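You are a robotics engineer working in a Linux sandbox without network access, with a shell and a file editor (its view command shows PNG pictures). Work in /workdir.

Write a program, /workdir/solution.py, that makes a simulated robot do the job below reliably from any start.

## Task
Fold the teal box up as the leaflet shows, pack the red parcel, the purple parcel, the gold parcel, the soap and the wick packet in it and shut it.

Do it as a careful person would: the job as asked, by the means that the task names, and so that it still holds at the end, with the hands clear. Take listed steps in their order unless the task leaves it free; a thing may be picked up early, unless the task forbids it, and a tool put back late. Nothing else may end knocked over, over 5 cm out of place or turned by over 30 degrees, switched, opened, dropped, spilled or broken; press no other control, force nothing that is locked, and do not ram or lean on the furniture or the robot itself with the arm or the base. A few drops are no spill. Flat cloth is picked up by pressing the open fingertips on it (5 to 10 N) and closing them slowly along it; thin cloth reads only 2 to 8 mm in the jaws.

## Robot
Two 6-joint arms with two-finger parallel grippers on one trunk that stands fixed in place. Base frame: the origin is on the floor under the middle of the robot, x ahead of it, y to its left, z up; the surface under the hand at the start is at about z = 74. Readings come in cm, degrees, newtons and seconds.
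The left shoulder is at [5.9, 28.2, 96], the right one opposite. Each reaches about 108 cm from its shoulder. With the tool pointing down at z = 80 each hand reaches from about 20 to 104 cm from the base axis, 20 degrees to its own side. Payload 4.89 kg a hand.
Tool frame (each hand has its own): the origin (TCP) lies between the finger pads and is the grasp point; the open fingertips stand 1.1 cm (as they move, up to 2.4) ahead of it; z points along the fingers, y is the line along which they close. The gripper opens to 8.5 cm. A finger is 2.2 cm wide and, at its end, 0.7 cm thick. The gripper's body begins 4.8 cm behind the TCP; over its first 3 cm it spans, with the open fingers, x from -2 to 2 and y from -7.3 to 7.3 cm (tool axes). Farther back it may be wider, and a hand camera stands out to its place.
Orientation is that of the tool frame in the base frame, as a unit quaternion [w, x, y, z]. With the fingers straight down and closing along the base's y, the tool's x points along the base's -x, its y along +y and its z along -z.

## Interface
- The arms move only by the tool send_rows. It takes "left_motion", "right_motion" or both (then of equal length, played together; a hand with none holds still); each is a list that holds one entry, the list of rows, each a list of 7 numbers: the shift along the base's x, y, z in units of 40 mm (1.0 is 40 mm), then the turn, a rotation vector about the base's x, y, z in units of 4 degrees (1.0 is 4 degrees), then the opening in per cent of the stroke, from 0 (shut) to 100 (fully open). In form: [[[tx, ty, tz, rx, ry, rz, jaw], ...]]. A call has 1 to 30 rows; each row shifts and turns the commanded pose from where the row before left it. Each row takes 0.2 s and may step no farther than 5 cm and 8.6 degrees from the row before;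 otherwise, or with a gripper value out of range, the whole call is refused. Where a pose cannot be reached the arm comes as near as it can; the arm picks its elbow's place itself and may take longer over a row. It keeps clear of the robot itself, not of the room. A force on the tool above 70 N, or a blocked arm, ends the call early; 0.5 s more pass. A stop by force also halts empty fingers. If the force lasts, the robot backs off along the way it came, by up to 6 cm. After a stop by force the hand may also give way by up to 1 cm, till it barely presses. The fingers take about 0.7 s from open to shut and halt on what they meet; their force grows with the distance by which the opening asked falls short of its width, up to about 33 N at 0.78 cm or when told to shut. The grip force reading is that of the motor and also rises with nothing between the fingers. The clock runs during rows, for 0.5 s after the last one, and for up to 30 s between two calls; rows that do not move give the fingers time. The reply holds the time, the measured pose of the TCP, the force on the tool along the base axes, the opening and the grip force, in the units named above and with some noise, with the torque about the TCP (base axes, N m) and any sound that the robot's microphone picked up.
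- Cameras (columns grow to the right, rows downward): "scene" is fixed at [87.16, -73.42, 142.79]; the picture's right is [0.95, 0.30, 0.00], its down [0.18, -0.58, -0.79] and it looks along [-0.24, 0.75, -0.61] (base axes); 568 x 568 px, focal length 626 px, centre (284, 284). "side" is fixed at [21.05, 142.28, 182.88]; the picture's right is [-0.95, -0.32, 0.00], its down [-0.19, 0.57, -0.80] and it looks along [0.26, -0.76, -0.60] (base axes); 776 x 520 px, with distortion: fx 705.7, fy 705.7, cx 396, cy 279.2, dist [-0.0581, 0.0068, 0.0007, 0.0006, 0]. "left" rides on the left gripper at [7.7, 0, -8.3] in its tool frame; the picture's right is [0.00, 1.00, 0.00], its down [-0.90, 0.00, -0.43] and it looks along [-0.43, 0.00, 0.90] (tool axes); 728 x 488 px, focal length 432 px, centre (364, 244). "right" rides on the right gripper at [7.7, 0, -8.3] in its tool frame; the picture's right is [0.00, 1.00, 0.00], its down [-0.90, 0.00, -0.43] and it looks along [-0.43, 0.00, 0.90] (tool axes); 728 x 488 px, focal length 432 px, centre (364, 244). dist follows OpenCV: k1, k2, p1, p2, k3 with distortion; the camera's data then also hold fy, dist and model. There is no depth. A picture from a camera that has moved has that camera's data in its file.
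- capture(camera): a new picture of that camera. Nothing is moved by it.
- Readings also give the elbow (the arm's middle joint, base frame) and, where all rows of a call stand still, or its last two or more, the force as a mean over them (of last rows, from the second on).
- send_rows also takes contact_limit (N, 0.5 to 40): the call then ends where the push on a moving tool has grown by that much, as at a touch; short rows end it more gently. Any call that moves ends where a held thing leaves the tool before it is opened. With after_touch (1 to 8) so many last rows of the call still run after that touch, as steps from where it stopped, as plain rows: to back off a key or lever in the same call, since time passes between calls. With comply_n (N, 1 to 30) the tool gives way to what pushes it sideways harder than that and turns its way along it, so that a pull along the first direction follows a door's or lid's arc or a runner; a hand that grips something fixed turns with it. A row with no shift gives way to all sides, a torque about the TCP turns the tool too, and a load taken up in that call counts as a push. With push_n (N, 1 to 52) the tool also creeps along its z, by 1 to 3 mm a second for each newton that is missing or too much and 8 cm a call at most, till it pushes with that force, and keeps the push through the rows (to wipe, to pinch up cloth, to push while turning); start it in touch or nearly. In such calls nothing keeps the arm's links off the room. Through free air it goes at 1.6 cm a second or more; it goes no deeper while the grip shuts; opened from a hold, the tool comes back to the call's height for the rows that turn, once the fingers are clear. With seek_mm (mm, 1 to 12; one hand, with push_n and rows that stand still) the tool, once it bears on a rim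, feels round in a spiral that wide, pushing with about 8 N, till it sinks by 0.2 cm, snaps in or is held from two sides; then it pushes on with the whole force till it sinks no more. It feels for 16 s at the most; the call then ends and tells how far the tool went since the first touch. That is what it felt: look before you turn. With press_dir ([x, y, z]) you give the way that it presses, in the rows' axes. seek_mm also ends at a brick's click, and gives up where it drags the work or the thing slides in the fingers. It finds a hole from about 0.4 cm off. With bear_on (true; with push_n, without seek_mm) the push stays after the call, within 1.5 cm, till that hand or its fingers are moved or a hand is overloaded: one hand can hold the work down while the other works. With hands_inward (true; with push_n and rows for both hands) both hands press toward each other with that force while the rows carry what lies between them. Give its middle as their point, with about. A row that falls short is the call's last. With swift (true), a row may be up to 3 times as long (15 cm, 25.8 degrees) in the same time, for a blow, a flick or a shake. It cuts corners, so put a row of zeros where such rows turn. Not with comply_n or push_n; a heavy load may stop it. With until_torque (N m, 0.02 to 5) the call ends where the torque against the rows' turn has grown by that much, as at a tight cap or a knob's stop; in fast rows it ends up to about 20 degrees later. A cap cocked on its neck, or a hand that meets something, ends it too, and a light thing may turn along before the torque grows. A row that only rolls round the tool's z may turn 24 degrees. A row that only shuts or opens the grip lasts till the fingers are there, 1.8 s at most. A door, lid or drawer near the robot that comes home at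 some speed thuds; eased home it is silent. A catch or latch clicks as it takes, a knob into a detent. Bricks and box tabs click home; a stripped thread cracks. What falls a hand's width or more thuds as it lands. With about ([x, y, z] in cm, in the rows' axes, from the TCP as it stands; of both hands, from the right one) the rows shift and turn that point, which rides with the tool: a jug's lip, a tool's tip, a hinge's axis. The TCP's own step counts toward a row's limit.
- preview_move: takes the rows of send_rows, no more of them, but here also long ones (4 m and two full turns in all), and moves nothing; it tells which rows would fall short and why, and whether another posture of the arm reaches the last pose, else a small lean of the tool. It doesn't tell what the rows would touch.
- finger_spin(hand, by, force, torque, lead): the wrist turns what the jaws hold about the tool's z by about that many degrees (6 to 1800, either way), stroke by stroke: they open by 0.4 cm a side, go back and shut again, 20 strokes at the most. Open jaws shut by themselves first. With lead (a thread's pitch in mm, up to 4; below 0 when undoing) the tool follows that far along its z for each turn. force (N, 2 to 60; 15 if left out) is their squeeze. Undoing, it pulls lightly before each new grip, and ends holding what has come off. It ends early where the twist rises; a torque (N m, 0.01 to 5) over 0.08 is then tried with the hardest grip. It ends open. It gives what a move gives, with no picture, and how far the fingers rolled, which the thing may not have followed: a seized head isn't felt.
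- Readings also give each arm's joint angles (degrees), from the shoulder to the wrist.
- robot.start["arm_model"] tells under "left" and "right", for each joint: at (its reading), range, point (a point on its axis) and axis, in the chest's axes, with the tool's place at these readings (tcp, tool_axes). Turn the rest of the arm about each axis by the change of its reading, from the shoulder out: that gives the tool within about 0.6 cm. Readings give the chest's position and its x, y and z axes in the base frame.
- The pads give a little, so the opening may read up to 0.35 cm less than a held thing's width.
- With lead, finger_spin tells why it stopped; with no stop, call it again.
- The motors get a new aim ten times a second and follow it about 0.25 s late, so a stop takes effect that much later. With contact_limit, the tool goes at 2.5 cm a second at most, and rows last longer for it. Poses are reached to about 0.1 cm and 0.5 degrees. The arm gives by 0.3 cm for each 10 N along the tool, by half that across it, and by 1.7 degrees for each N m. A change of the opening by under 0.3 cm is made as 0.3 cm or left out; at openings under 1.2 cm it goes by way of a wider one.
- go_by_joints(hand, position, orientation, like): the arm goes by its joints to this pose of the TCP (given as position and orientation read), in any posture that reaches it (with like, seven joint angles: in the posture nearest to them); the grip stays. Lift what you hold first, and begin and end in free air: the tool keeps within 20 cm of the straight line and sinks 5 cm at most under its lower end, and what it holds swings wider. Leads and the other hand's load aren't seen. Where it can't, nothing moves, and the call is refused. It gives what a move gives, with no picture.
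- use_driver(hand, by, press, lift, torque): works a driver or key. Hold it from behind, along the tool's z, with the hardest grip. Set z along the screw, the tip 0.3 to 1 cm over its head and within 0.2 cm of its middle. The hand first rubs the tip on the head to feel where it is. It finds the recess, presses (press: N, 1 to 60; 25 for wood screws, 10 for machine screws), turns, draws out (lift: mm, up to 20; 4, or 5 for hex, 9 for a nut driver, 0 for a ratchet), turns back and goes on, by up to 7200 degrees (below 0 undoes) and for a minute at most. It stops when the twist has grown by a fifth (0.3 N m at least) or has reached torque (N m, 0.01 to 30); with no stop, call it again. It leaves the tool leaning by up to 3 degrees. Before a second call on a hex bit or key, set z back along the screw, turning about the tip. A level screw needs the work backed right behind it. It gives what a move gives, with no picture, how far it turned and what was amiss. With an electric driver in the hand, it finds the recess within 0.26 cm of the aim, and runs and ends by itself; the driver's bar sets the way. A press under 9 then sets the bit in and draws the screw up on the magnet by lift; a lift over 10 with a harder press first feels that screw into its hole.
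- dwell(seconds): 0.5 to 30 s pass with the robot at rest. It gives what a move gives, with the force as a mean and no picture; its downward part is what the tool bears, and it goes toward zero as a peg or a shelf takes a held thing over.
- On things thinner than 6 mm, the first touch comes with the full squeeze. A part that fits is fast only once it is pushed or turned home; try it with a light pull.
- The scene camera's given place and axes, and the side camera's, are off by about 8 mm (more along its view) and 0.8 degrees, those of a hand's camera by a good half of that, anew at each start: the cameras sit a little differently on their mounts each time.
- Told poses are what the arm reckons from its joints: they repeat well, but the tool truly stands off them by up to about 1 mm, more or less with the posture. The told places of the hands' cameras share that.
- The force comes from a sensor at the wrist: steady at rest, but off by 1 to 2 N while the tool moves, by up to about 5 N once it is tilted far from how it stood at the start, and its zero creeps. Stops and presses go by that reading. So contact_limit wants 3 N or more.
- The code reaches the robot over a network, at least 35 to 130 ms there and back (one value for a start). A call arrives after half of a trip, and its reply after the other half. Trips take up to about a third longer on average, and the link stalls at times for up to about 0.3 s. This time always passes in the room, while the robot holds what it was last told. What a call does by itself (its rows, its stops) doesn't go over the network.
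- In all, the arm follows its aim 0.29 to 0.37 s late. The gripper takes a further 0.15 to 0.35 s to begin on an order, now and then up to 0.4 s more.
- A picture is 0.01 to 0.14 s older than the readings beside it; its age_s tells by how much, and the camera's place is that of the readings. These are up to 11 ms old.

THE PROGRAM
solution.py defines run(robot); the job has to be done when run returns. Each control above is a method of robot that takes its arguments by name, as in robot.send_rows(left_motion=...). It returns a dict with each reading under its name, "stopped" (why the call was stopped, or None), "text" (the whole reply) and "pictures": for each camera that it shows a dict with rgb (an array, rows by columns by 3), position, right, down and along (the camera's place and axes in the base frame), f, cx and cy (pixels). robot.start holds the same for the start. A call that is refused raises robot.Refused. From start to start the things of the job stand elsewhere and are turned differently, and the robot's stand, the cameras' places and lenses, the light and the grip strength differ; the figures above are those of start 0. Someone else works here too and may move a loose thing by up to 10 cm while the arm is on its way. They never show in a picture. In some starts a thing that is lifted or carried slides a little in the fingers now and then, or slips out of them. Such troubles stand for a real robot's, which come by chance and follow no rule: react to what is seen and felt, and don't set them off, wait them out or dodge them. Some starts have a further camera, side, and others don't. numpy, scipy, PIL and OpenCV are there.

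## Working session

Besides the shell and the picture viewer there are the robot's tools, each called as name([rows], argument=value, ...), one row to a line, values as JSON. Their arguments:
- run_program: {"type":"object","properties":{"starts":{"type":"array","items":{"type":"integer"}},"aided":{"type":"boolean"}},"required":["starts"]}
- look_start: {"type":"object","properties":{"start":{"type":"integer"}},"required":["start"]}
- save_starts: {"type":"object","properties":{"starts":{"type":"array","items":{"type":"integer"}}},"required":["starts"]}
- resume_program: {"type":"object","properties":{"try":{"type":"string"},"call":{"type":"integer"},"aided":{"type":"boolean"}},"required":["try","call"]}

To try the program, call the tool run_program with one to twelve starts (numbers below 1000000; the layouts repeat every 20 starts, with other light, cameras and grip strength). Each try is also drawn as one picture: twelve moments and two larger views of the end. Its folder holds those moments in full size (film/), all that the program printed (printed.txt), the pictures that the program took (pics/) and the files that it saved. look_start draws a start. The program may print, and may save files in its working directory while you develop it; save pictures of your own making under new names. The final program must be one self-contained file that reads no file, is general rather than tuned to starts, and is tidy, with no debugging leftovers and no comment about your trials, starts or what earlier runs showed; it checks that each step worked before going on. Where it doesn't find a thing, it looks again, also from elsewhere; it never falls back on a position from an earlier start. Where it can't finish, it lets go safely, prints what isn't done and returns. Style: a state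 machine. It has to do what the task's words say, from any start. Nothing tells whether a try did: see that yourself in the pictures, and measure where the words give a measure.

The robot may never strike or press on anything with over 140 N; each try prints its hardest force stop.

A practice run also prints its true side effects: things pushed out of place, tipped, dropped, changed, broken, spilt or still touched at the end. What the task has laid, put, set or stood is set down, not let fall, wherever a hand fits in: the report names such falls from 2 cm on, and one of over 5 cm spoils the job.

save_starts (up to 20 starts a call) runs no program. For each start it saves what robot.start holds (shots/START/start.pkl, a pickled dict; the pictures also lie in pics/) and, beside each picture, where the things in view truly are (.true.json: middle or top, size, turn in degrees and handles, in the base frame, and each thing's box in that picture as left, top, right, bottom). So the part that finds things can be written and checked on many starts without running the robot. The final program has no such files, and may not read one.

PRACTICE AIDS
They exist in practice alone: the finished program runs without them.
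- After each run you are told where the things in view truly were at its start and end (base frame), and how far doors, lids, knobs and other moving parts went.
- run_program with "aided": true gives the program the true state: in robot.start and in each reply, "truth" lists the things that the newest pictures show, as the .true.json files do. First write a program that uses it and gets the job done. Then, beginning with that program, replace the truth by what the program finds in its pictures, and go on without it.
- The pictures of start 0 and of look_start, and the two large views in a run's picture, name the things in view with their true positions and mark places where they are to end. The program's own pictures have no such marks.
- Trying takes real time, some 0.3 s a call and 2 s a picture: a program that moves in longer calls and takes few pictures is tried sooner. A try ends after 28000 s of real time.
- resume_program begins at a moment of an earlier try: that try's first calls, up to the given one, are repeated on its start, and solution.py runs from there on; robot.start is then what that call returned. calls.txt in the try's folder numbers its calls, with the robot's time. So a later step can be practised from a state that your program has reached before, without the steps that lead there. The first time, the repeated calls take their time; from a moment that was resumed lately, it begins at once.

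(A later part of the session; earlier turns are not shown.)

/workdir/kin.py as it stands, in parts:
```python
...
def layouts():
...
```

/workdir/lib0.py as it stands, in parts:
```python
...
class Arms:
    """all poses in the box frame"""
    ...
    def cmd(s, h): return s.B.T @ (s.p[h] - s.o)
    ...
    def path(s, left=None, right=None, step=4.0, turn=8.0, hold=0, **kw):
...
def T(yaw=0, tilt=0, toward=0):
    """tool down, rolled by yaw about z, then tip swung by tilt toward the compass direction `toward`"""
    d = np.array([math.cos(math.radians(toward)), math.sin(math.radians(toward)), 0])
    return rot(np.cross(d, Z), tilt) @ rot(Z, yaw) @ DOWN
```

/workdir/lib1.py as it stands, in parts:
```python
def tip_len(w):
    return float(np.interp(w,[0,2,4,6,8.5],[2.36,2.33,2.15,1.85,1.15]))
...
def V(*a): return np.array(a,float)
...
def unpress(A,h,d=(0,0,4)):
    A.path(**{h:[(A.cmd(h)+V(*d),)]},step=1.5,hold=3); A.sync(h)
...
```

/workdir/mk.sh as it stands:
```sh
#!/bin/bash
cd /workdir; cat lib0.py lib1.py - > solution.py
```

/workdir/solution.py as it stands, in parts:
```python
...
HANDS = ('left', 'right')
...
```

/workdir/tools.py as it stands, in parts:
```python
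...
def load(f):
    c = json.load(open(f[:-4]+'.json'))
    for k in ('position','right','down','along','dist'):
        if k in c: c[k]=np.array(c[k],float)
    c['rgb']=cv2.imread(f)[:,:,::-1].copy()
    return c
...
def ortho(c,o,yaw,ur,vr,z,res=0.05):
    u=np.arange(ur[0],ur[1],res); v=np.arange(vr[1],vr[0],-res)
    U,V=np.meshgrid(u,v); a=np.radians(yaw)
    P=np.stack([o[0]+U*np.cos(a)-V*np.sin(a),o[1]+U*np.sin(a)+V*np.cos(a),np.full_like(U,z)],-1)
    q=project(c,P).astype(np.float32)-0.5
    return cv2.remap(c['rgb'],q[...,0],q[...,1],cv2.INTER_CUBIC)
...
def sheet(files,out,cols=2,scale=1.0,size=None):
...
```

resume_program(try="028_start1", call=189, aided=true)

```text
start 1: the program ran to its end; ended at 553 s after 33 calls; force stops 0; side effects: gift red broken; gift purple broken; gift gold broken; picture: runs/031_start1/film.png
truly, at the start (base frame, cm): teal box middle [65.1, -3.3, 74.1], turned 1.0 degrees; red parcel middle [58.5, -38.3, 75.7], turned -74.0 degrees; teal box inside top [65.1, -3.1, 74.3], turned 1.0 degrees; purple parcel middle [76.4, -32.8, 75.7], turned -113.0 degrees; gold parcel middle [68.7, 54.3, 75.7], turned -157.0 degrees; soap middle [87.5, -40.4, 75.5], turned 32.0 degrees; wick packet middle [83.3, 38.5, 75.5], turned 47.0 degrees; teal box inner wall middle [65.5, -21.4, 74.1], turned to 0.0 degrees (shut 90.0, open 0.0); teal box left front ear middle [50.8, -16.4, 74.1], turned to 0.0 degrees (shut 90.0, open 0.0); teal box wall top middle [65.5, -18.7, 74.1], turned to -0.0 degrees (shut 90.0, open 0.0); teal box front wall middle [65.4, -15.9, 74.1], turned to -0.0 degrees (shut 90.0, open 0.0); teal box lid middle [64.5, 21.5, 74.1], turned to 0.0 degrees (shut 90.0, open 0.0); teal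 box left lid wing middle [50.8, 21.5, 74.1], turned to 0.0 degrees (shut 90.0, open 0.0); teal box lid flap middle [64.2, 33.1, 74.1], turned to 0.0 degrees (shut 90.0, open 0.0); teal box back wall middle [64.8, 9.4, 74.1], turned to -0.0 degrees (shut 90.0, open 0.0); teal box left back ear middle [50.2, 9.0, 74.1], turned to 0.0 degrees (shut 90.0, open 0.0)
truly, at the end (base frame, cm): teal box middle [64.1, -4.8, 74.1], turned -1.0 degrees; red parcel middle [57.2, -1.6, 76.0], turned 88.0 degrees; purple parcel middle [64.2, -1.8, 76.0], turned -91.0 degrees; gold parcel middle [71.1, -2.0, 76.0], turned -91.0 degrees; soap middle [68.6, -10.1, 75.8], turned 179.0 degrees; wick packet middle [59.5, -10.0, 75.8], turned -2.0 degrees; teal box lid middle [64.2, -4.4, 78.7], turned to 91.5 degrees (shut 90.0, open 0.0); teal box wall top middle [63.9, -14.7, 79.0], turned to 94.7 degrees (shut 90.0, open 0.0); teal box lid flap middle [63.9, -13.5, 76.3], turned to 102.6 degrees (shut 90.0, open 0.0); teal box inner wall middle [63.9, -14.3, 76.6], turned to 84.5 degrees (shut 90.0, open 0.0); teal box front wall middle [63.9, -15.0, 76.6], turned to 89.4 degrees (shut 90.0, open 0.0); teal box right lid wing middle [75.5, -4.9, 76.8], turned to 101.6 degrees (shut 90.0, open 0.0); teal box left front ear middle [54.7, -14.4, 76.6], turned to 89.6 degrees (shut 90.0, open 0.0); teal box left lid wing middle [52.4, -4.4, 76.7], turned to 87.8 degrees (shut 90.0, open 0.0); teal box left side middle [52.0, -4.5, 76.6], turned to 89.8 degrees (shut 90.0, open 0.0); teal box right side middle [76.3, -5.1, 76.6], turned to 89.8 degrees (shut 90.0, open 0.0)
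truly, parts that move: teal box inner wall turns from 90 (shut) to 0 (open) degrees: 0 at the start, 0 to 84.5 on the way, 84.5 at the end; teal box left front ear turns from 90 (shut) to 0 (open) degrees: 0 at the start, 0 to 89.6 on the way, 89.6 at the end; teal box wall top turns from 90 (shut) to 0 (open) degrees: -0 at the start, -0 to 94.7 on the way, 94.7 at the end; teal box front wall turns from 90 (shut) to 0 (open) degrees: -0 at the start, -0 to 89.5 on the way, 89.4 at the end; teal box lid turns from 90 (shut) to 0 (open) degrees: 0 at the start, -0.7 to 91.5 on the way, 91.5 at the end; teal box left lid wing turns from 90 (shut) to 0 (open) degrees: 0 at the start, 0 to 87.8 on the way, 87.8 at the end; teal box lid flap turns from 90 (shut) to 0 (open) degrees: 0 at the start, 0 to 103 on the way, 102.6 at the end; teal box back wall turns from 90 (shut) to 0 (open) degrees: -0 at the start, -0 to 90.8 on the way, 90.7 at the end
62 [0.09 0.7  0.8 ] [-0.39 -0.41  0.4 ] box[-0.1 -0.2  0.1] y-2.0 t0 b_wall=91 ll_wing=34 _lid=26 l_flap=103 rl_wing=102 r_side=90 w_top=95
85 [ 5.31 -0.61 -0.3 ] [-8.21  0.56  1.3 ] box[ 0.4 -0.6  0.1] y0.0 t0 b_wall=91 ll_wing=64 l_side=90 _lid=26 l_flap=103 rl_wing=102 r_side=90 w_top=95
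105 [ 6.8  -0.18 -0.5 ] [-9.41  0.54  2.4 ] box[ 0.5 -0.7  0.1] y1.0 t0 b_wall=91 ll_wing=82 l_side=90 _lid=26 l_flap=103 rl_wing=102 r_side=90 w_top=95
54 [8.88 1.16 1.2 ] [-7.88 -0.94  1.2 ] box[ 0.4 -0.5  0.2] y1.0 t0 b_wall=91 ll_wing=84 l_side=90 _lid=34 l_flap=103 rl_wing=102 r_side=90 w_top=95
46 [7.09 0.42 0.4 ] [-7.39 -0.83  2.9 ] box[ 0.3 -0.6  0.2] y1.0 t0 b_wall=91 ll_wing=86 l_side=90 _lid=42 l_flap=103 rl_wing=102 r_side=90 w_top=95
38 [4.7  0.28 0.8 ] [-6.37 -1.61  2.1 ] box[ 0.3 -0.8  0.1] y0.0 t0 ll_wing=87 l_side=90 _lid=49 l_flap=103 rl_wing=102 r_side=90 w_top=95
away [ 1.4  -0.18  2.2 ] [ 0.11 -0.6  -0.7 ] box[ 0.1 -0.9  0.1] y-1.0 t0 b_wall=91 ll_wing=87 _lid=49 l_flap=103 rl_wing=102 r_side=90 w_top=95
STOP stopped in row 3 (left hand): the held thing left the tool; the commanded pose is now the measured one [0.9, 0.9, 1.7] [-0.1, -0.4, -0.7]
mid [0.5  0.21 1.  ] [ 0.01 -0.5  -0.4 ] box[-0.1 -1.   0.1] y-1.0 t0 b_wall=91 ll_wing=88 l_side=90 _lid=57 l_flap=103 rl_wing=102 r_side=90 w_top=95
20 [-0.12  1.1   1.1 ] [-0.09 -0.5  -0.8 ] box[-0.1 -1.   0.1] y-1.0 t0 b_wall=91 ll_wing=88 l_side=90 _lid=68 l_flap=103 rl_wing=102 r_side=90 w_top=95
[-0.28, 1.36, 1.6]
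10 [ 0.01 -0.4   1.9 ] [-0.19 -0.6  -0.8 ] box[-0.1 -1.   0.1] y-1.0 t0 b_wall=91 ll_wing=88 l_side=90 _lid=79 l_flap=103 rl_wing=102 r_side=90 w_top=95
[0.09, 0.22, 2.19]
5 [-0.41  0.69  1.5 ] [ 0.01 -0.3  -0.4 ] box[-0.1 -1.   0.1] y-1.0 t0 b_wall=91 ll_wing=88 l_side=90 _lid=85 l_flap=103 rl_wing=102 r_side=90 w_top=95
[-0.12, 0.68, 1.82]
-2 [-0.8   0.09  4.6 ] [ 0.01 -0.4  -0.7 ] box[-0.1 -1.   0.1] y-1.0 t0 b_wall=91 ll_wing=88 l_side=90 _lid=92 l_flap=103 rl_wing=102 r_side=90 w_top=95
[-0.79, -0.02, 4.7]
STOP stopped in row 3 (left hand): the held thing left the tool; the commanded pose is now the measured one [0.0, 0.1, 0.2] [-0.1, -0.5, -0.6]
up6 [0.2 0.  0.5] [-0.29 -0.61 -0.7 ] box[-0.1 -1.   0.1] y-1.0 t0 b_wall=91 ll_wing=88 l_side=90 _lid=92 l_flap=103 rl_wing=102 r_side=90 w_top=95
[-0.23, 0.1, 0.42]
end [0.2 0.  0.5] [-0.29 -0.61 -0.7 ] box[-0.1 -1.   0.1] y-1.0 t0 b_wall=91 ll_wing=88 l_side=90 _lid=92 l_flap=103 rl_wing=102 r_side=90 w_top=95
```

```bash
cd /workdir
cat tools.py; ls shots/2/pics; python3 - <<'E'
import json
for t in json.load(open('/workdir/shots/2/pics/000_scene.true.json'))['things']: print(t['name'],end=', ')
E
```

```text
import numpy as np, cv2, json, glob, sys
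def load(f):
    c = json.load(open(f[:-4]+'.json'))
    for k in ('position','right','down','along','dist'):
        if k in c: c[k]=np.array(c[k],float)
    c['rgb']=cv2.imread(f)[:,:,::-1].copy()
    return c
def project(c,P):
    d=P-c['position']; z=d@c['along']; x=d@c['right']/z; y=d@c['down']/z
    if 'dist' in c:
        k1,k2,p1,p2,k3=c['dist']; r2=x*x+y*y; g=1+k1*r2+k2*r2**2+k3*r2**3
        x,y=x*g+2*p1*x*y+p2*(r2+2*x*x), y*g+p1*(r2+2*y*y)+2*p2*x*y
    return np.stack([c['cx']+c['f']*x, c['cy']+c.get('fy',c['f'])*y],-1)
def ortho(c,o,yaw,ur,vr,z,res=0.05):
    u=np.arange(ur[0],ur[1],res); v=np.arange(vr[1],vr[0],-res)
    U,V=np.meshgrid(u,v); a=np.radians(yaw)
    P=np.stack([o[0]+U*np.cos(a)-V*np.sin(a),o[1]+U*np.sin(a)+V*np.cos(a),np.full_like(U,z)],-1)
    q=project(c,P).astype(np.float32)-0.5
    return cv2.remap(c['rgb'],q[...,0],q[...,1],cv2.INTER_CUBIC)
def grid(im,ur,vr,res,step=2):
    im=im.copy()
    for u in np.arange(np.ceil(ur[0]/step)*step,ur[1],step):
        x=int(round((u-ur[0])/res)); im[:12,x]=255; cv2.putText(im,str(int(u)),(x+2,24),0,0.4,(255,0,0),1)
    for v in np.arange(np.ceil(vr[0]/step)*step,vr[1],step):
        y=min(im.shape[0]-1,int(round((vr[1]-v)/res))); im[y,:12]=255; cv2.putText(im,str(int(v)),(14,y+4),0,0.4,(255,0,0),1)
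    return im
def sheet(files,out,cols=2,scale=1.0,size=None):
    ims=[cv2.imread(f) for f in files]
    H=max(i.shape[0] for i in ims); W=max(i.shape[1] for i in ims)
    t=[]
    for f,i in zip(files,ims):
        p=np.zeros((H,W,3),np.uint8); p[:i.shape[0],:i.shape[1]]=i
        p=cv2.resize(p,None,fx=scale,fy=scale,interpolation=cv2.INTER_AREA if scale<1 else cv2.INTER_CUBIC)
        cv2.putText(p,f.split('/')[-1][:-4],(4,16),0,0.55,(0,0,255),2); t.append(p)
    while len(t)%cols: t.append(np.zeros_like(t[0]))
    cv2.imwrite(out,np.vstack([np.hstack(t[i:i+cols]) for i in range(0,len(t),cols)]))
if __name__=='__main__':
    # tools.py run cols scale pattern...
    run=sorted(glob.glob(f'runs/{sys.argv[1]}*'))[-1] if sys.argv[1]!='last' else sorted(glob.glob('runs/*'))[-1]
    fs=[]
    for p in sys.argv[4:]: fs+=sorted(f for f in glob.glob(f'{run}/pics/{p}.png') if '/000_' not in f)
    print(run,[f.split('/')[-1] for f in fs])
    sheet(fs,'tmp/s.png',int(sys.argv[2]),float(sys.argv[3]))
000_left.json
000_left.png
000_left.true.json
000_right.json
000_right.png
000_right.true.json
000_scene.json
000_scene.png
000_scene.true.json
000_side.json
000_side.png
000_side.true.json
teal box, red parcel, teal box inside, purple parcel, gold parcel, soap, wick packet, teal box lid flap, teal box left lid wing, teal box lid, teal box left front ear, teal box left back ear, teal box right lid wing, teal box back wall, teal box left side, teal box inner wall, 
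```

```bash
cd /workdir; python3 - <<'E'
from tools import *
from kin import layouts
L=layouts(); tiles=[]
for s in (0,2,5,10,11,12,3,15,16,18):
    c=load(f'shots/{s}/pics/000_scene.png'); b=L[s]['teal box']
    im=ortho(c,b['centre'],0,(-40,45),(-50,65),74,res=0.27)
    for k in range(-40,45,10): x=int((k+40)/0.27); im[-8:,x]=255
    cv2.putText(im,f"{s} x{b['centre'][0]:.0f} y{b['centre'][1]:.0f}",(4,16),0,0.55,(255,0,0),2); tiles.append(im)
cv2.imwrite('tmp/s.png',np.vstack([np.hstack(tiles[:5]),np.hstack(tiles[5:])])[:,:,::-1])
E
```

```text
(no output)
```

View /workdir/tmp/s.png

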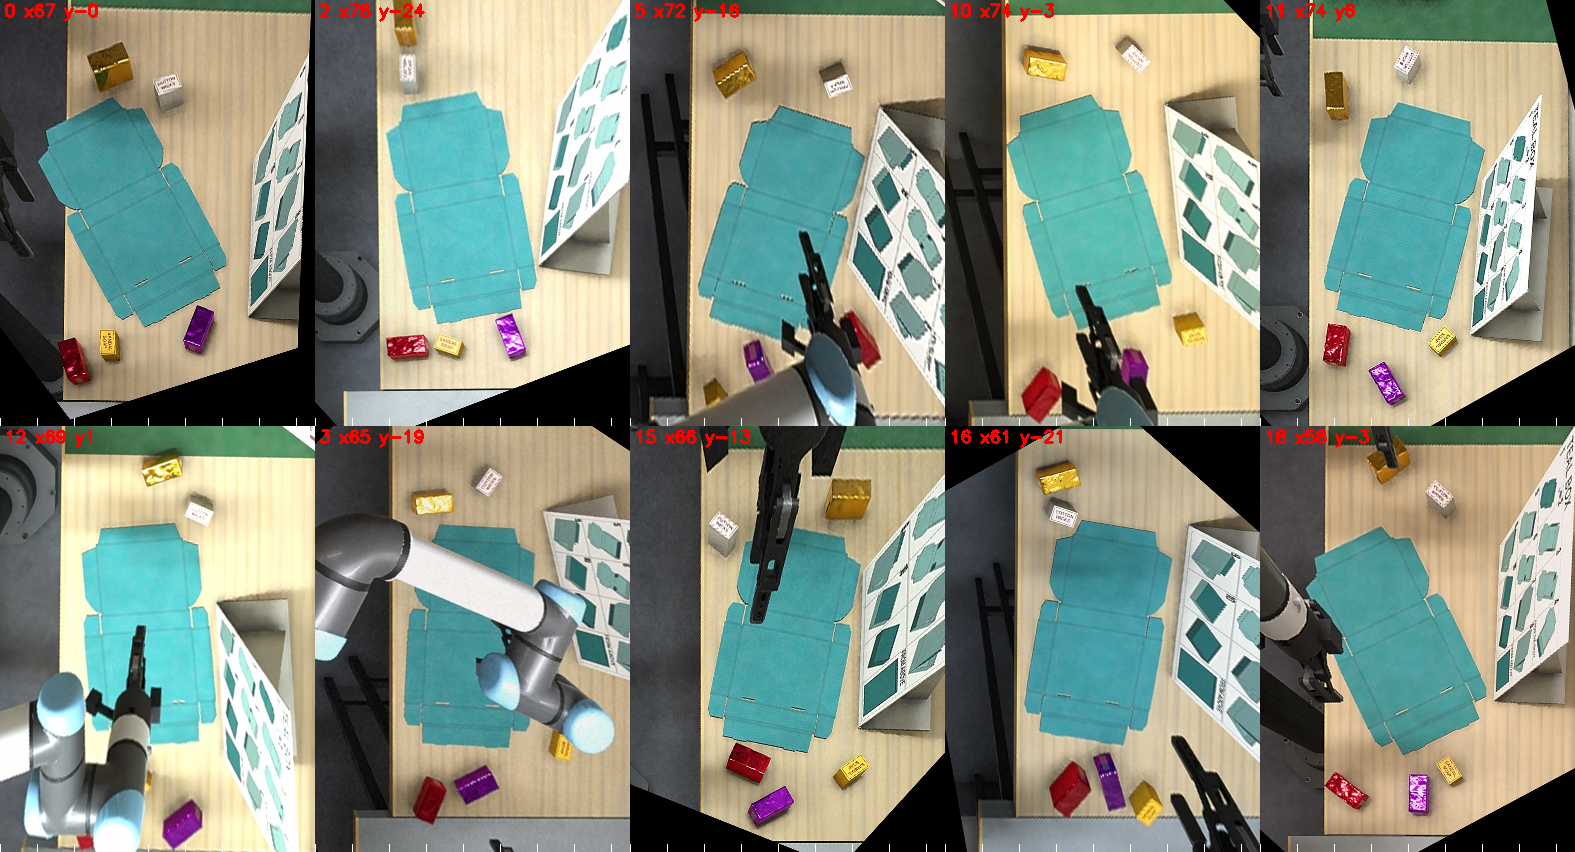

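```bash
cd /workdir
./mk.sh <<'E'
def run(robot):
    A = Arms(robot, [64.2,-3.8,74.], -1.0)
    A.path(left=[(A.cmd('left')+[0,7,0],),(A.cmd('left')+[0,7,12],)])
    unpress(A,'right',(0,-2,8))
    items=[('right',(58.5,-38.3),-74,(4.8,),5,3.4),('right',(76.4,-32.8),-113,(4.9,4.55),5,3.4),('left',(68.7,54.3),-157,(5.2,4.85,4.5,4.15),5,3.4),
           ('left',(83.3,38.5),47+90,(6.3,),6.5,3),('right',(87.5,-40.4),32+90,(6.3,),6.5,3)]
    for h,c,yaw,asks,w,H in items:
        p=A.B.T@(V(*c,74)-A.o); yaw=(yaw+1+90)%180-90
        R=T(yaw); jaw=min(100,(w+2.2)/8.5*100); tl=tip_len(w)
        z=H-1.8+tl; high=14
        def say(t): print(t,A.last[h+'_grip_width'],A.last[h+'_grip_force'],A.last.get(h+'_mean force'))
        A.path(**{h:[(V(*A.cmd(h)[:2],high+6),),(p+Z*high,R,jaw)]},hold=3); robot.capture(camera=h)
        A.path(**{h:[(p+Z*z,)]},hold=5); say('open')
        for a in asks:
            A.path(**{h:[(None,None,a/8.5*100)]},hold=4); say(a)
        A.path(**{h:[(p+Z*(z+3),)]},hold=7); say('lifted'); r=robot.capture(camera=h); print([(t['name'],t['centre']) for t in r['truth'] if 'teal' not in t['name']])
        A.path(**{h:[(p+Z*(z+.05),)]},step=1.5,hold=2)
        A.path(**{h:[(None,None,jaw)]},hold=3)
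        A.path(**{h:[(p+Z*(z+3),)]},hold=7); say('empty')
        A.path(**{h:[(None,None,asks[-1]/8.5*100)]},hold=4); say('nothing')
E
```

```text
(no output)
```

resume_program(try="026_start1", call=150, aided=true)

```text
start 1: the program ran to its end; ended at 475 s after 56 calls; force stops 0; side effects: gift gold broken; picture: runs/032_start1/film.png
truly, at the start (base frame, cm): teal box middle [65.1, -3.3, 74.1], turned 1.0 degrees; red parcel middle [58.5, -38.3, 75.7], turned -74.0 degrees; teal box inside top [65.1, -3.1, 74.3], turned 1.0 degrees; purple parcel middle [76.4, -32.8, 75.7], turned -113.0 degrees; gold parcel middle [68.7, 54.3, 75.7], turned -157.0 degrees; soap middle [87.5, -40.4, 75.5], turned 32.0 degrees; wick packet middle [83.3, 38.5, 75.5], turned 47.0 degrees; teal box inner wall middle [65.5, -21.4, 74.1], turned to 0.0 degrees (shut 90.0, open 0.0); teal box left front ear middle [50.8, -16.4, 74.1], turned to 0.0 degrees (shut 90.0, open 0.0); teal box wall top middle [65.5, -18.7, 74.1], turned to -0.0 degrees (shut 90.0, open 0.0); teal box front wall middle [65.4, -15.9, 74.1], turned to -0.0 degrees (shut 90.0, open 0.0); teal box lid middle [64.5, 21.5, 74.1], turned to 0.0 degrees (shut 90.0, open 0.0); teal box left lid wing middle [50.8, 21.5, 74.1], turned to 0.0 degrees (shut 90.0, open 0.0); teal box lid flap middle [64.2, 33.1, 74.1], turned to 0.0 degrees (shut 90.0, open 0.0); teal box back wall middle [64.8, 9.4, 74.1], turned to -0.0 degrees (shut 90.0, open 0.0); teal box left back ear middle [50.2, 9.0, 74.1], turned to 0.0 degrees (shut 90.0, open 0.0)
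truly, at the end (base frame, cm): teal box middle [64.2, -3.8, 74.1], turned -1.0 degrees; red parcel middle [58.5, -38.3, 75.7], turned -74.0 degrees; purple parcel middle [76.3, -32.7, 75.7], turned -113.0 degrees; gold parcel middle [68.7, 54.3, 75.7], turned -157.0 degrees; soap middle [87.4, -40.4, 75.5], turned 32.0 degrees; wick packet middle [83.2, 38.4, 75.5], turned 47.0 degrees; teal box lid flap middle [64.8, 24.2, 89.9], turned to 103.0 degrees (shut 90.0, open 0.0); teal box lid middle [64.6, 18.0, 82.8], turned to -0.6 degrees (shut 90.0, open 0.0); wheel set middle [89.7, -71.9, 77.0], turned -90.0 degrees; teal box wall top middle [64.0, -13.7, 79.0], turned to 94.7 degrees (shut 90.0, open 0.0); axle saddle middle [89.7, -75.5, 75.8], turned -90.0 degrees; teal box back wall middle [64.4, 8.3, 75.6], turned to 37.0 degrees (shut 90.0, open 0.0); teal box inner wall middle [64.0, -13.3, 76.6], turned to 84.4 degrees (shut 90.0, open 0.0); leaflet middle [104.3, -6.3, 87.3], turned -104.0 degrees; teal box right side middle [76.3, -4.1, 76.6], turned to 89.8 degrees (shut 90.0, open 0.0); teal box left lid wing middle [51.3, 17.9, 83.9], turned to 34.2 degrees (shut 90.0, open 0.0)
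truly, parts that move: teal box inner wall turns from 90 (shut) to 0 (open) degrees: 0 at the start, 0 to 84.4 on the way, 84.4 at the end; teal box left front ear turns from 90 (shut) to 0 (open) degrees: 0 at the start, 0 to 0 on the way, 0 at the end; teal box wall top turns from 90 (shut) to 0 (open) degrees: -0 at the start, -0 to 94.7 on the way, 94.7 at the end; teal box front wall turns from 90 (shut) to 0 (open) degrees: -0 at the start, -0 to 89.5 on the way, 89.4 at the end; teal box lid turns from 90 (shut) to 0 (open) degrees: 0 at the start, -0.6 to 0.5 on the way, -0.6 at the end; teal box left lid wing turns from 90 (shut) to 0 (open) degrees: 0 at the start, 0 to 34.2 on the way, 34.2 at the end; teal box lid flap turns from 90 (shut) to 0 (open) degrees: 0 at the start, 0 to 103 on the way, 103 at the end; teal box back wall turns from 90 (shut) to 0 (open) degrees: -0 at the start, -0 to 45 on the way, 37 at the end
open 7.24 0.0 [-0.4, -0.59, 0.18]
4.8 4.89 3.4 [-0.72, -0.5, 0.57]
lifted 4.89 3.1 [-0.73, -0.6, -0.42]
[('red parcel', [58.5, -38.3, 78.6]), ('purple parcel', [76.4, -32.8, 75.7]), ('gold parcel', [68.7, 54.3, 75.7]), ('soap', [87.5, -40.4, 75.5]), ('wick packet', [83.3, 38.5, 75.5])]
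empty 7.29 0.1 [-0.7, -0.56, 0.09]
nothing 4.89 0.1 [-0.51, -0.54, -0.08]
open 7.29 0.0 [-0.48, -0.46, 0.56]
4.9 4.91 2.2 [-0.72, -0.23, 1.23]
4.55 4.83 11.0 [-0.87, -0.23, 1.48]
lifted 4.83 10.8 [-0.53, -0.62, -0.22]
[('red parcel', [58.5, -38.3, 75.7]), ('purple parcel', [76.3, -32.7, 78.6]), ('gold parcel', [68.7, 54.3, 75.7]), ('soap', [87.5, -40.4, 75.5]), ('wick packet', [83.3, 38.5, 75.5]), ('leaflet', [104.3, -6.3, 87.3])]
empty 7.29 0.0 [-0.95, -0.15, 0.08]
nothing 4.56 0.1 [-0.84, -0.06, -0.02]
open 7.24 0.0 [-0.31, 0.29, 0.13]
5.2 5.24 0.0 [-0.59, 0.24, 0.32]
4.85 4.91 2.5 [-0.54, 0.24, 0.51]
4.5 4.81 14.7 [-0.61, 0.22, 0.67]
4.15 4.43 14.2 [-0.61, 0.25, 2.04]
lifted 4.43 13.8 [-0.51, 0.05, -0.29]
[('red parcel', [58.5, -38.3, 75.7]), ('purple parcel', [76.3, -32.7, 75.7]), ('gold parcel', [68.7, 54.3, 78.6]), ('soap', [87.5, -40.4, 75.5]), ('wick packet', [83.3, 38.5, 75.5]), ('red-lined gift tray', [69.6, 81.5, 75.2]), ('leaflet', [104.3, -6.3, 87.3])]
empty 7.21 0.2 [-0.46, -0.04, 0.53]
nothing 4.21 0.0 [-0.38, 0.03, 0.4]
open 8.53 0.0 [-0.18, 0.15, 0.41]
6.3 6.48 4.8 [-0.38, 0.02, 0.93]
lifted 6.48 4.7 [-0.4, 0.03, 0.18]
[('red parcel', [58.5, -38.3, 75.7]), ('purple parcel', [76.3, -32.7, 75.7]), ('gold parcel', [68.7, 54.3, 75.7]), ('soap', [87.5, -40.4, 75.5]), ('wick packet', [83.2, 38.4, 78.4]), ('leaflet', [104.3, -6.3, 87.3])]
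empty 8.53 0.0 [-0.23, -0.02, 0.29]
nothing 6.32 0.1 [-0.06, 0.02, 0.16]
open 8.53 0.0 [-0.1, -0.57, 0.56]
6.3 6.48 21.1 [-0.52, -0.52, 1.01]
lifted 6.48 21.0 [-0.39, -0.24, -0.54]
[('red parcel', [58.5, -38.3, 75.7]), ('purple parcel', [76.3, -32.7, 75.7]), ('gold parcel', [68.7, 54.3, 75.7]), ('soap', [87.4, -40.4, 78.4]), ('wick packet', [83.2, 38.4, 75.5]), ('wheel set', [89.7, -71.9, 77.0]), ('axle saddle', [89.7, -75.5, 75.8]), ('leaflet', [104.3, -6.3, 87.3])]
empty 8.53 0.0 [-0.25, -0.38, 0.18]
nothing 6.32 0.1 [-0.1, -0.45, 0.04]
```

```bash
cd /workdir
python3 - <<'E'
from tools import *
from kin import layouts
fs=sorted(glob.glob('runs/032_start1/pics/*.png')); print([f[-14:] for f in fs])
fs=[f for f in fs if 'left' in f or 'right' in f][-10:]
sheet([fs[i] for i in (0,2,4,6,8,5)],'tmp/s.png',3,0.72)
L=layouts()
for n in ('red parcel','purple parcel','gold parcel','soap','wick packet','teal box','leaflet'): print(n,{tuple(T[n]['size']) for T in L if n in T}, sum(n in T for T in L))
E
```

```text
['/197_scene.png', '/201_right.png', '/205_right.png', '/212_right.png', '/217_right.png', 's/224_left.png', 's/232_left.png', 's/238_left.png', 's/242_left.png', '/249_right.png', '/253_right.png']
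red parcel {(10.1, 5.0, 3.4)} 20
purple parcel {(10.1, 5.0, 3.4)} 20
gold parcel {(10.1, 5.0, 3.4)} 20
soap {(6.5, 4.0, 3.0)} 20
wick packet {(6.5, 4.0, 3.0)} 20
teal box {(24.3, 20.3, 0.3)} 20
leaflet set() 0
```

View /workdir/tmp/s.png

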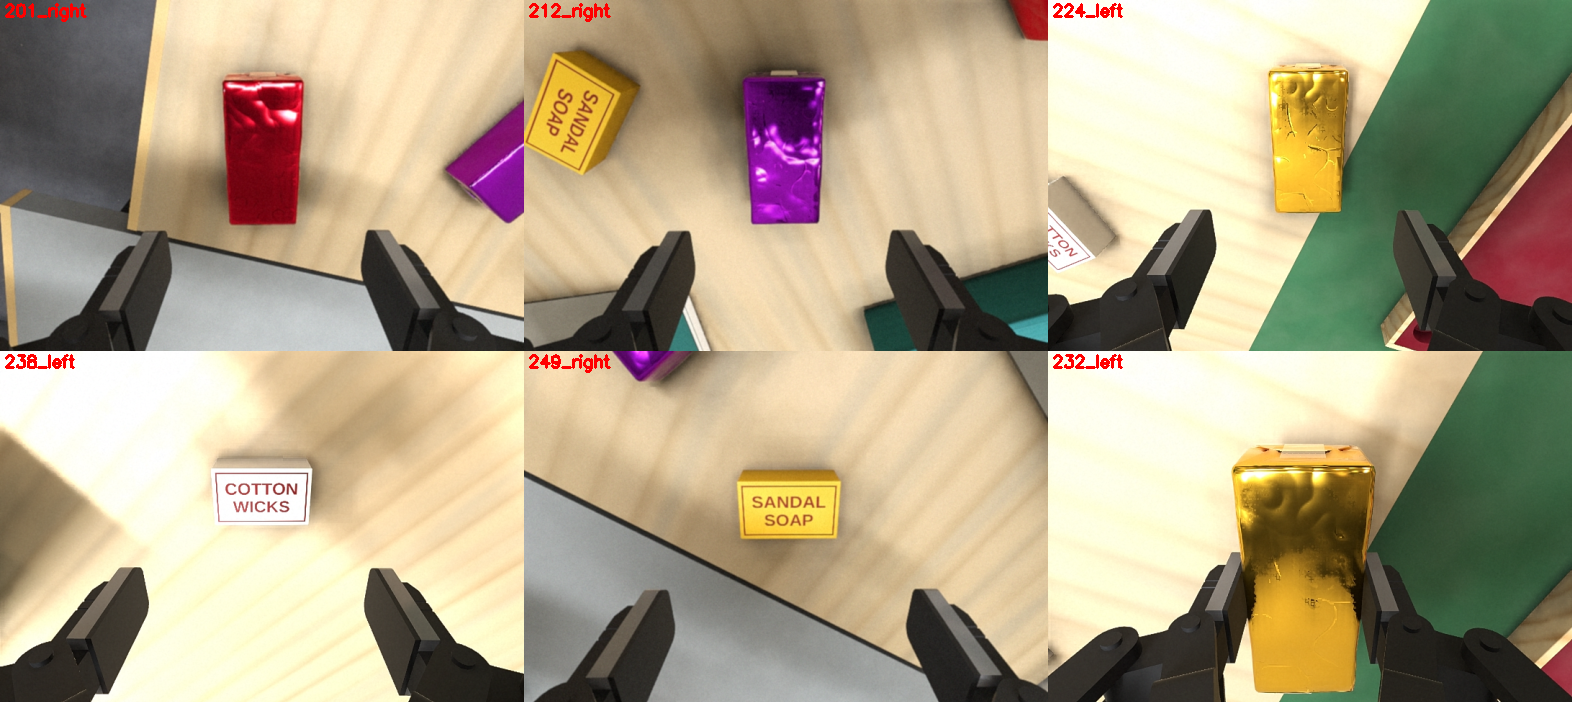

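```bash
cd /workdir; mkdir -p src
cat > src/a_base.py <<'E'
"""Fold the teal mailer box, pack five things in it and shut it.

Lengths are in cm, angles in degrees, forces in N.  Moves are written in the
box frame: its origin is on the table under the middle of the box floor, u runs
along the front wall away from the robot, v runs toward the lid and z is up.
"""
import math
import re

import cv2
import numpy as np
from scipy.optimize import minimize
from scipy.spatial.transform import Rotation

LEFT, RIGHT = HANDS = ('left', 'right')
X, Y, Z = np.eye(3)


class Trouble(Exception):
    """A step did not do what it should."""


# --------------------------------------------------------------------- geometry

def vec(*parts):
    return np.array(parts, float)


def unit(v):
    return np.asarray(v, float) / np.linalg.norm(v)


def cos_sin(angle):
    return math.cos(math.radians(angle)), math.sin(math.radians(angle))


def rot(axis, angle):
    return Rotation.from_rotvec(unit(axis) * math.radians(angle)).as_matrix()


def wrap(angle, period=360):
    return (angle + period / 2) % period - period / 2


def down(yaw=0, tilt=0, toward=0):
    """Tool pointing down, rolled by yaw, its tip then swung toward a bearing."""
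    bearing = vec(*cos_sin(toward), 0)
    return rot(np.cross(bearing, Z), tilt) @ rot(Z, yaw) @ np.diag([-1., 1., -1.])


class Frame:
    """An upright frame, given by its origin and yaw in the base frame."""

    def __init__(self, origin, yaw):
        self.origin, self.yaw, self.axes = np.array(origin, float), yaw, rot(Z, yaw)

    def to_base(self, points):
        return self.origin + np.asarray(points, float) @ self.axes.T

    def from_base(self, points):
        return (np.asarray(points, float) - self.origin) @ self.axes


# ------------------------------------------------------------------ the gripper

STROKE = 8.5
TIP = vec(0, 0, 2.36)
SHUT_FINGERS = np.array([[x, y * half, z] for x in (-1.1, 1.1) for y in (-1, 1)
                         for half, z in ((0.7, 2.36), (1.5, 1.46))])


def tip_length(opening):
    """How far the fingertips stand ahead of the TCP."""
    return float(np.interp(opening, [0, 2, 4, 6, 8.5], [2.36, 2.33, 2.15, 1.85, 1.15]))


def fingertip(opening, side):
    """Corners of one open fingertip in the tool frame."""
    return np.array([[x, side * (opening / 2 + y), tip_length(opening)]
                     for x in (-1.1, 1.1) for y in (0, 0.7)])


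def at(point, turn, offset=TIP, opening=0):
    """Waypoint that puts the tool point `offset` on `point`."""
    return np.asarray(point, float) - turn @ offset, turn, opening


def touching(point, normal, turn, gap=0):
    """Waypoint that rests the shut fingers on a plane, centred on `point`."""
    depth = np.max(-((SHUT_FINGERS - TIP) @ turn.T) @ normal)
    return at(point + normal * (depth + gap), turn)


def shifted(waypoint, shift):
    return (waypoint[0] + np.asarray(shift, float), *waypoint[1:])


class Arms:
    """Turns waypoints (position, turn, opening) in the box frame into rows."""

    GIVE = 0.034

    def __init__(self, robot):
        self.robot, self.reading = robot, robot.start
        self.frame = Frame((0, 0, 0), 0)
        self.aims, self.openings, self.clicks = {}, {}, 0
        for hand in HANDS:
            self.settle(hand)
            width = min(STROKE, self.reading[hand + '_grip_width'])
            self.openings[hand] = width if width > 0.3 else 0

    def measured(self, hand):
        w, x, y, z = self.reading[hand + '_orientation']
        return (np.array(self.reading[hand + '_position'], float),
                Rotation.from_quat([x, y, z, w]).as_matrix())

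    def settle(self, hand):
        """Take the measured pose as the one that the next rows start from."""
        self.aims[hand] = self.measured(hand)

    def position(self, hand):
        return self.frame.from_base(self.measured(hand)[0])

    def turn(self, hand):
        return self.frame.axes.T @ self.measured(hand)[1]

    def aim(self, hand, shift=(0, 0, 0)):
        position, turn = self.aims[hand]
        return self.frame.from_base(position) + shift, self.frame.axes.T @ turn, self.openings[hand]

    def force(self, hand):
        force = self.reading.get(hand + '_mean force') or self.reading[hand + '_force']
        return self.frame.axes.T @ np.array(force, float)

    def steps(self, hand, waypoints, step, swing):
        (position, turn), poses = self.aims[hand], []
        for goal, goal_turn, opening in waypoints:
            goal, goal_turn = self.frame.to_base(goal), self.frame.axes @ goal_turn
            shift, twist = goal - position, Rotation.from_matrix(goal_turn @ turn.T).as_rotvec()
            count = math.ceil(max(1, np.linalg.norm(shift) / step, np.degrees(np.linalg.norm(twist)) / swing))
            poses += [(position + shift * k, Rotation.from_rotvec(twist * k).as_matrix() @ turn, opening)
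                      for k in np.arange(1, count + 1) / count]
            position, turn = goal, goal_turn
        return poses

    def rows(self, hand, poses):
        rows = []
        for position, turn, opening in poses:
            last_position, last_turn = self.aims[hand]
            twist = Rotation.from_matrix(turn @ last_turn.T).as_rotvec(degrees=True)
            jaw = np.clip(100 * opening / STROKE, 0, 100)
            rows.append([float(value) for value in (*(position - last_position) / 4, *twist / 4, jaw)])
            self.aims[hand], self.openings[hand] = (position, turn), opening
        return rows

    def go(self, paths, step=4.5, swing=8.0, wait=0.0, carrying=False, **options):
        """Play the paths {hand: waypoints} together; tell whether a touch or a slip ended them."""
        poses = {hand: self.steps(hand, path, step, swing) for hand, path in paths.items()}
        count = max(map(len, poses.values())) + round(wait / 0.2)
        poses = {hand: path + path[-1:] * (count - len(path)) for hand, path in poses.items()}
        done = 0
        while done < count:
            motions = {hand + '_motion': [self.rows(hand, path[done:done + 30])] for hand, path in poses.items()}
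            self.reading = self.robot.send_rows(**motions, **options)
            stop, text = self.reading['stopped'], self.reading['text']
            self.clicks += sum(line.count('click') for line in text.split('\n') if line.startswith('heard'))
            if stop or 'out of reach' in text or 'push_n' in options:
                for hand in paths:
                    self.settle(hand)
            if not stop:
                if 'out of reach' in text:
                    raise Trouble('a pose is out of reach')
                done += 30
            elif 'held thing' in stop and not carrying:
                row = re.search(r'row (\d+)', stop)
                done += max(1, int(row.group(1)) - 1) if row else 30
            elif 'held thing' in stop or 'as was asked' in stop:
                return True
            else:
                raise Trouble(stop)
        return False

    def move(self, hand, *waypoints, **options):
        return self.go({hand: waypoints}, **options)

    def travel(self, paths, **options):
        """Move through free air and come to rest."""
        stopped = self.go(paths, wait=0.4, **options)
        for hand in paths:
            self.settle(hand)
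        return stopped
E
cat > tmp/dev_survey.py <<'E'
CAM=vec(7.7,0,-8.3)
def run(robot):
    A=Arms(robot)
    b=[t for t in robot.start['truth'] if t['name']=='teal box'][0]
    A.travel({h:[at((55,s*22,124),down(0,15,180),CAM,8.5)] for h,s in ((LEFT,1),(RIGHT,-1))})
    for c in ('left','right','scene'): robot.capture(camera=c)
    A.frame=Frame((*b['centre'][:2],74),b['yaw'])
    A.travel({LEFT:[at((-2,48,45),down(-90,15,90),CAM,8.5)],RIGHT:[at((-2,-36,45),down(90,15,-90),CAM,8.5)]})
    for c in ('left','right','scene'): robot.capture(camera=c)
    A.travel({LEFT:[at((-16,30,30),down(0),CAM,8.5)],RIGHT:[at((-16,-12,30),down(0),CAM,8.5)]})
    for c in ('left','right'): robot.capture(camera=c)
    A.travel({LEFT:[at((-8,21,30),down(70,10,-110),CAM,8.5)],RIGHT:[at((-2,-36,45),down(0),CAM,8.5)]})
    robot.capture(camera='left')
    A.travel({LEFT:[at((-2,48,45),down(0),CAM,8.5)],RIGHT:[at((-8,-3,30),down(-70,10,110),CAM,8.5)]})
    robot.capture(camera='right')
    print(b)
E
cat src/a_base.py tmp/dev_survey.py > solution.py
python3 - <<'E'
import json,glob
for s in range(20):
    print(s,[(f.split('_')[-1][:-5],round(json.load(open(f))['f']),'D' if 'dist' in json.load(open(f)) else '',round(json.load(open(f))['cx']),round(json.load(open(f))['cy'])) for f in sorted(glob.glob(f'/workdir/shots/{s}/pics/000_*.json')) if 'true' not in f])
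E
```

```text
0 [('left', 432, '', 364, 244), ('right', 432, '', 364, 244), ('scene', 626, '', 284, 284), ('side', 706, 'D', 396, 279)]
1 [('left', 432, '', 364, 244), ('right', 432, '', 364, 244), ('scene', 678, '', 284, 284), ('side', 706, 'D', 396, 279)]
2 [('left', 432, '', 364, 244), ('right', 432, '', 364, 244), ('scene', 491, '', 284, 284), ('side', 706, 'D', 396, 279)]
3 [('left', 432, '', 364, 244), ('right', 432, '', 364, 244), ('scene', 780, '', 284, 284), ('side', 486, 'D', 396, 279)]
4 [('left', 432, '', 364, 244), ('right', 432, '', 364, 244), ('scene', 515, '', 284, 284), ('side', 646, 'D', 396, 279)]
5 [('left', 432, '', 364, 244), ('right', 432, '', 364, 244), ('scene', 780, '', 284, 284), ('side', 564, 'D', 396, 279)]
6 [('left', 432, '', 364, 244), ('right', 432, '', 364, 244), ('scene', 651, '', 284, 284), ('side', 695, 'D', 396, 279)]
7 [('left', 432, '', 364, 244), ('right', 432, '', 364, 244), ('scene', 456, '', 284, 284), ('side', 706, 'D', 396, 279)]
8 [('left', 432, '', 364, 244), ('right', 432, '', 364, 244), ('scene', 481, '', 284, 284), ('side', 706, 'D', 396, 279)]
9 [('left', 432, '', 364, 244), ('right', 432, '', 364, 244), ('scene', 780, '', 284, 284), ('side', 706, 'D', 396, 279)]
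10 [('left', 432, '', 364, 244), ('right', 432, '', 364, 244), ('scene', 780, '', 284, 284), ('side', 568, 'D', 396, 279)]
11 [('left', 432, '', 364, 244), ('right', 432, '', 364, 244), ('scene', 670, '', 284, 284), ('side', 549, 'D', 396, 279)]
12 [('left', 432, '', 364, 244), ('right', 432, '', 364, 244), ('scene', 780, '', 284, 284), ('side', 611, 'D', 396, 279)]
13 [('left', 432, '', 364, 244), ('right', 432, '', 364, 244), ('scene', 530, '', 284, 284), ('side', 706, 'D', 396, 279)]
14 [('left', 432, '', 364, 244), ('right', 432, '', 364, 244), ('scene', 640, '', 284, 284), ('side', 602, 'D', 396, 279)]
15 [('left', 432, '', 364, 244), ('right', 432, '', 364, 244), ('scene', 625, '', 284, 284), ('side', 542, 'D', 396, 279)]
16 [('left', 432, '', 364, 244), ('right', 432, '', 364, 244), ('scene', 634, '', 284, 284), ('side', 706, 'D', 396, 279)]
17 [('left', 432, '', 364, 244), ('right', 432, '', 364, 244), ('scene', 780, '', 284, 284), ('side', 469, 'D', 396, 279)]
18 [('left', 432, '', 364, 244), ('right', 432, '', 364, 244), ('scene', 483, '', 284, 284), ('side', 706, 'D', 396, 279)]
19 [('left', 432, '', 364, 244), ('right', 432, '', 364, 244), ('scene', 494, '', 284, 284), ('side', 706, 'D', 396, 279)]
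```

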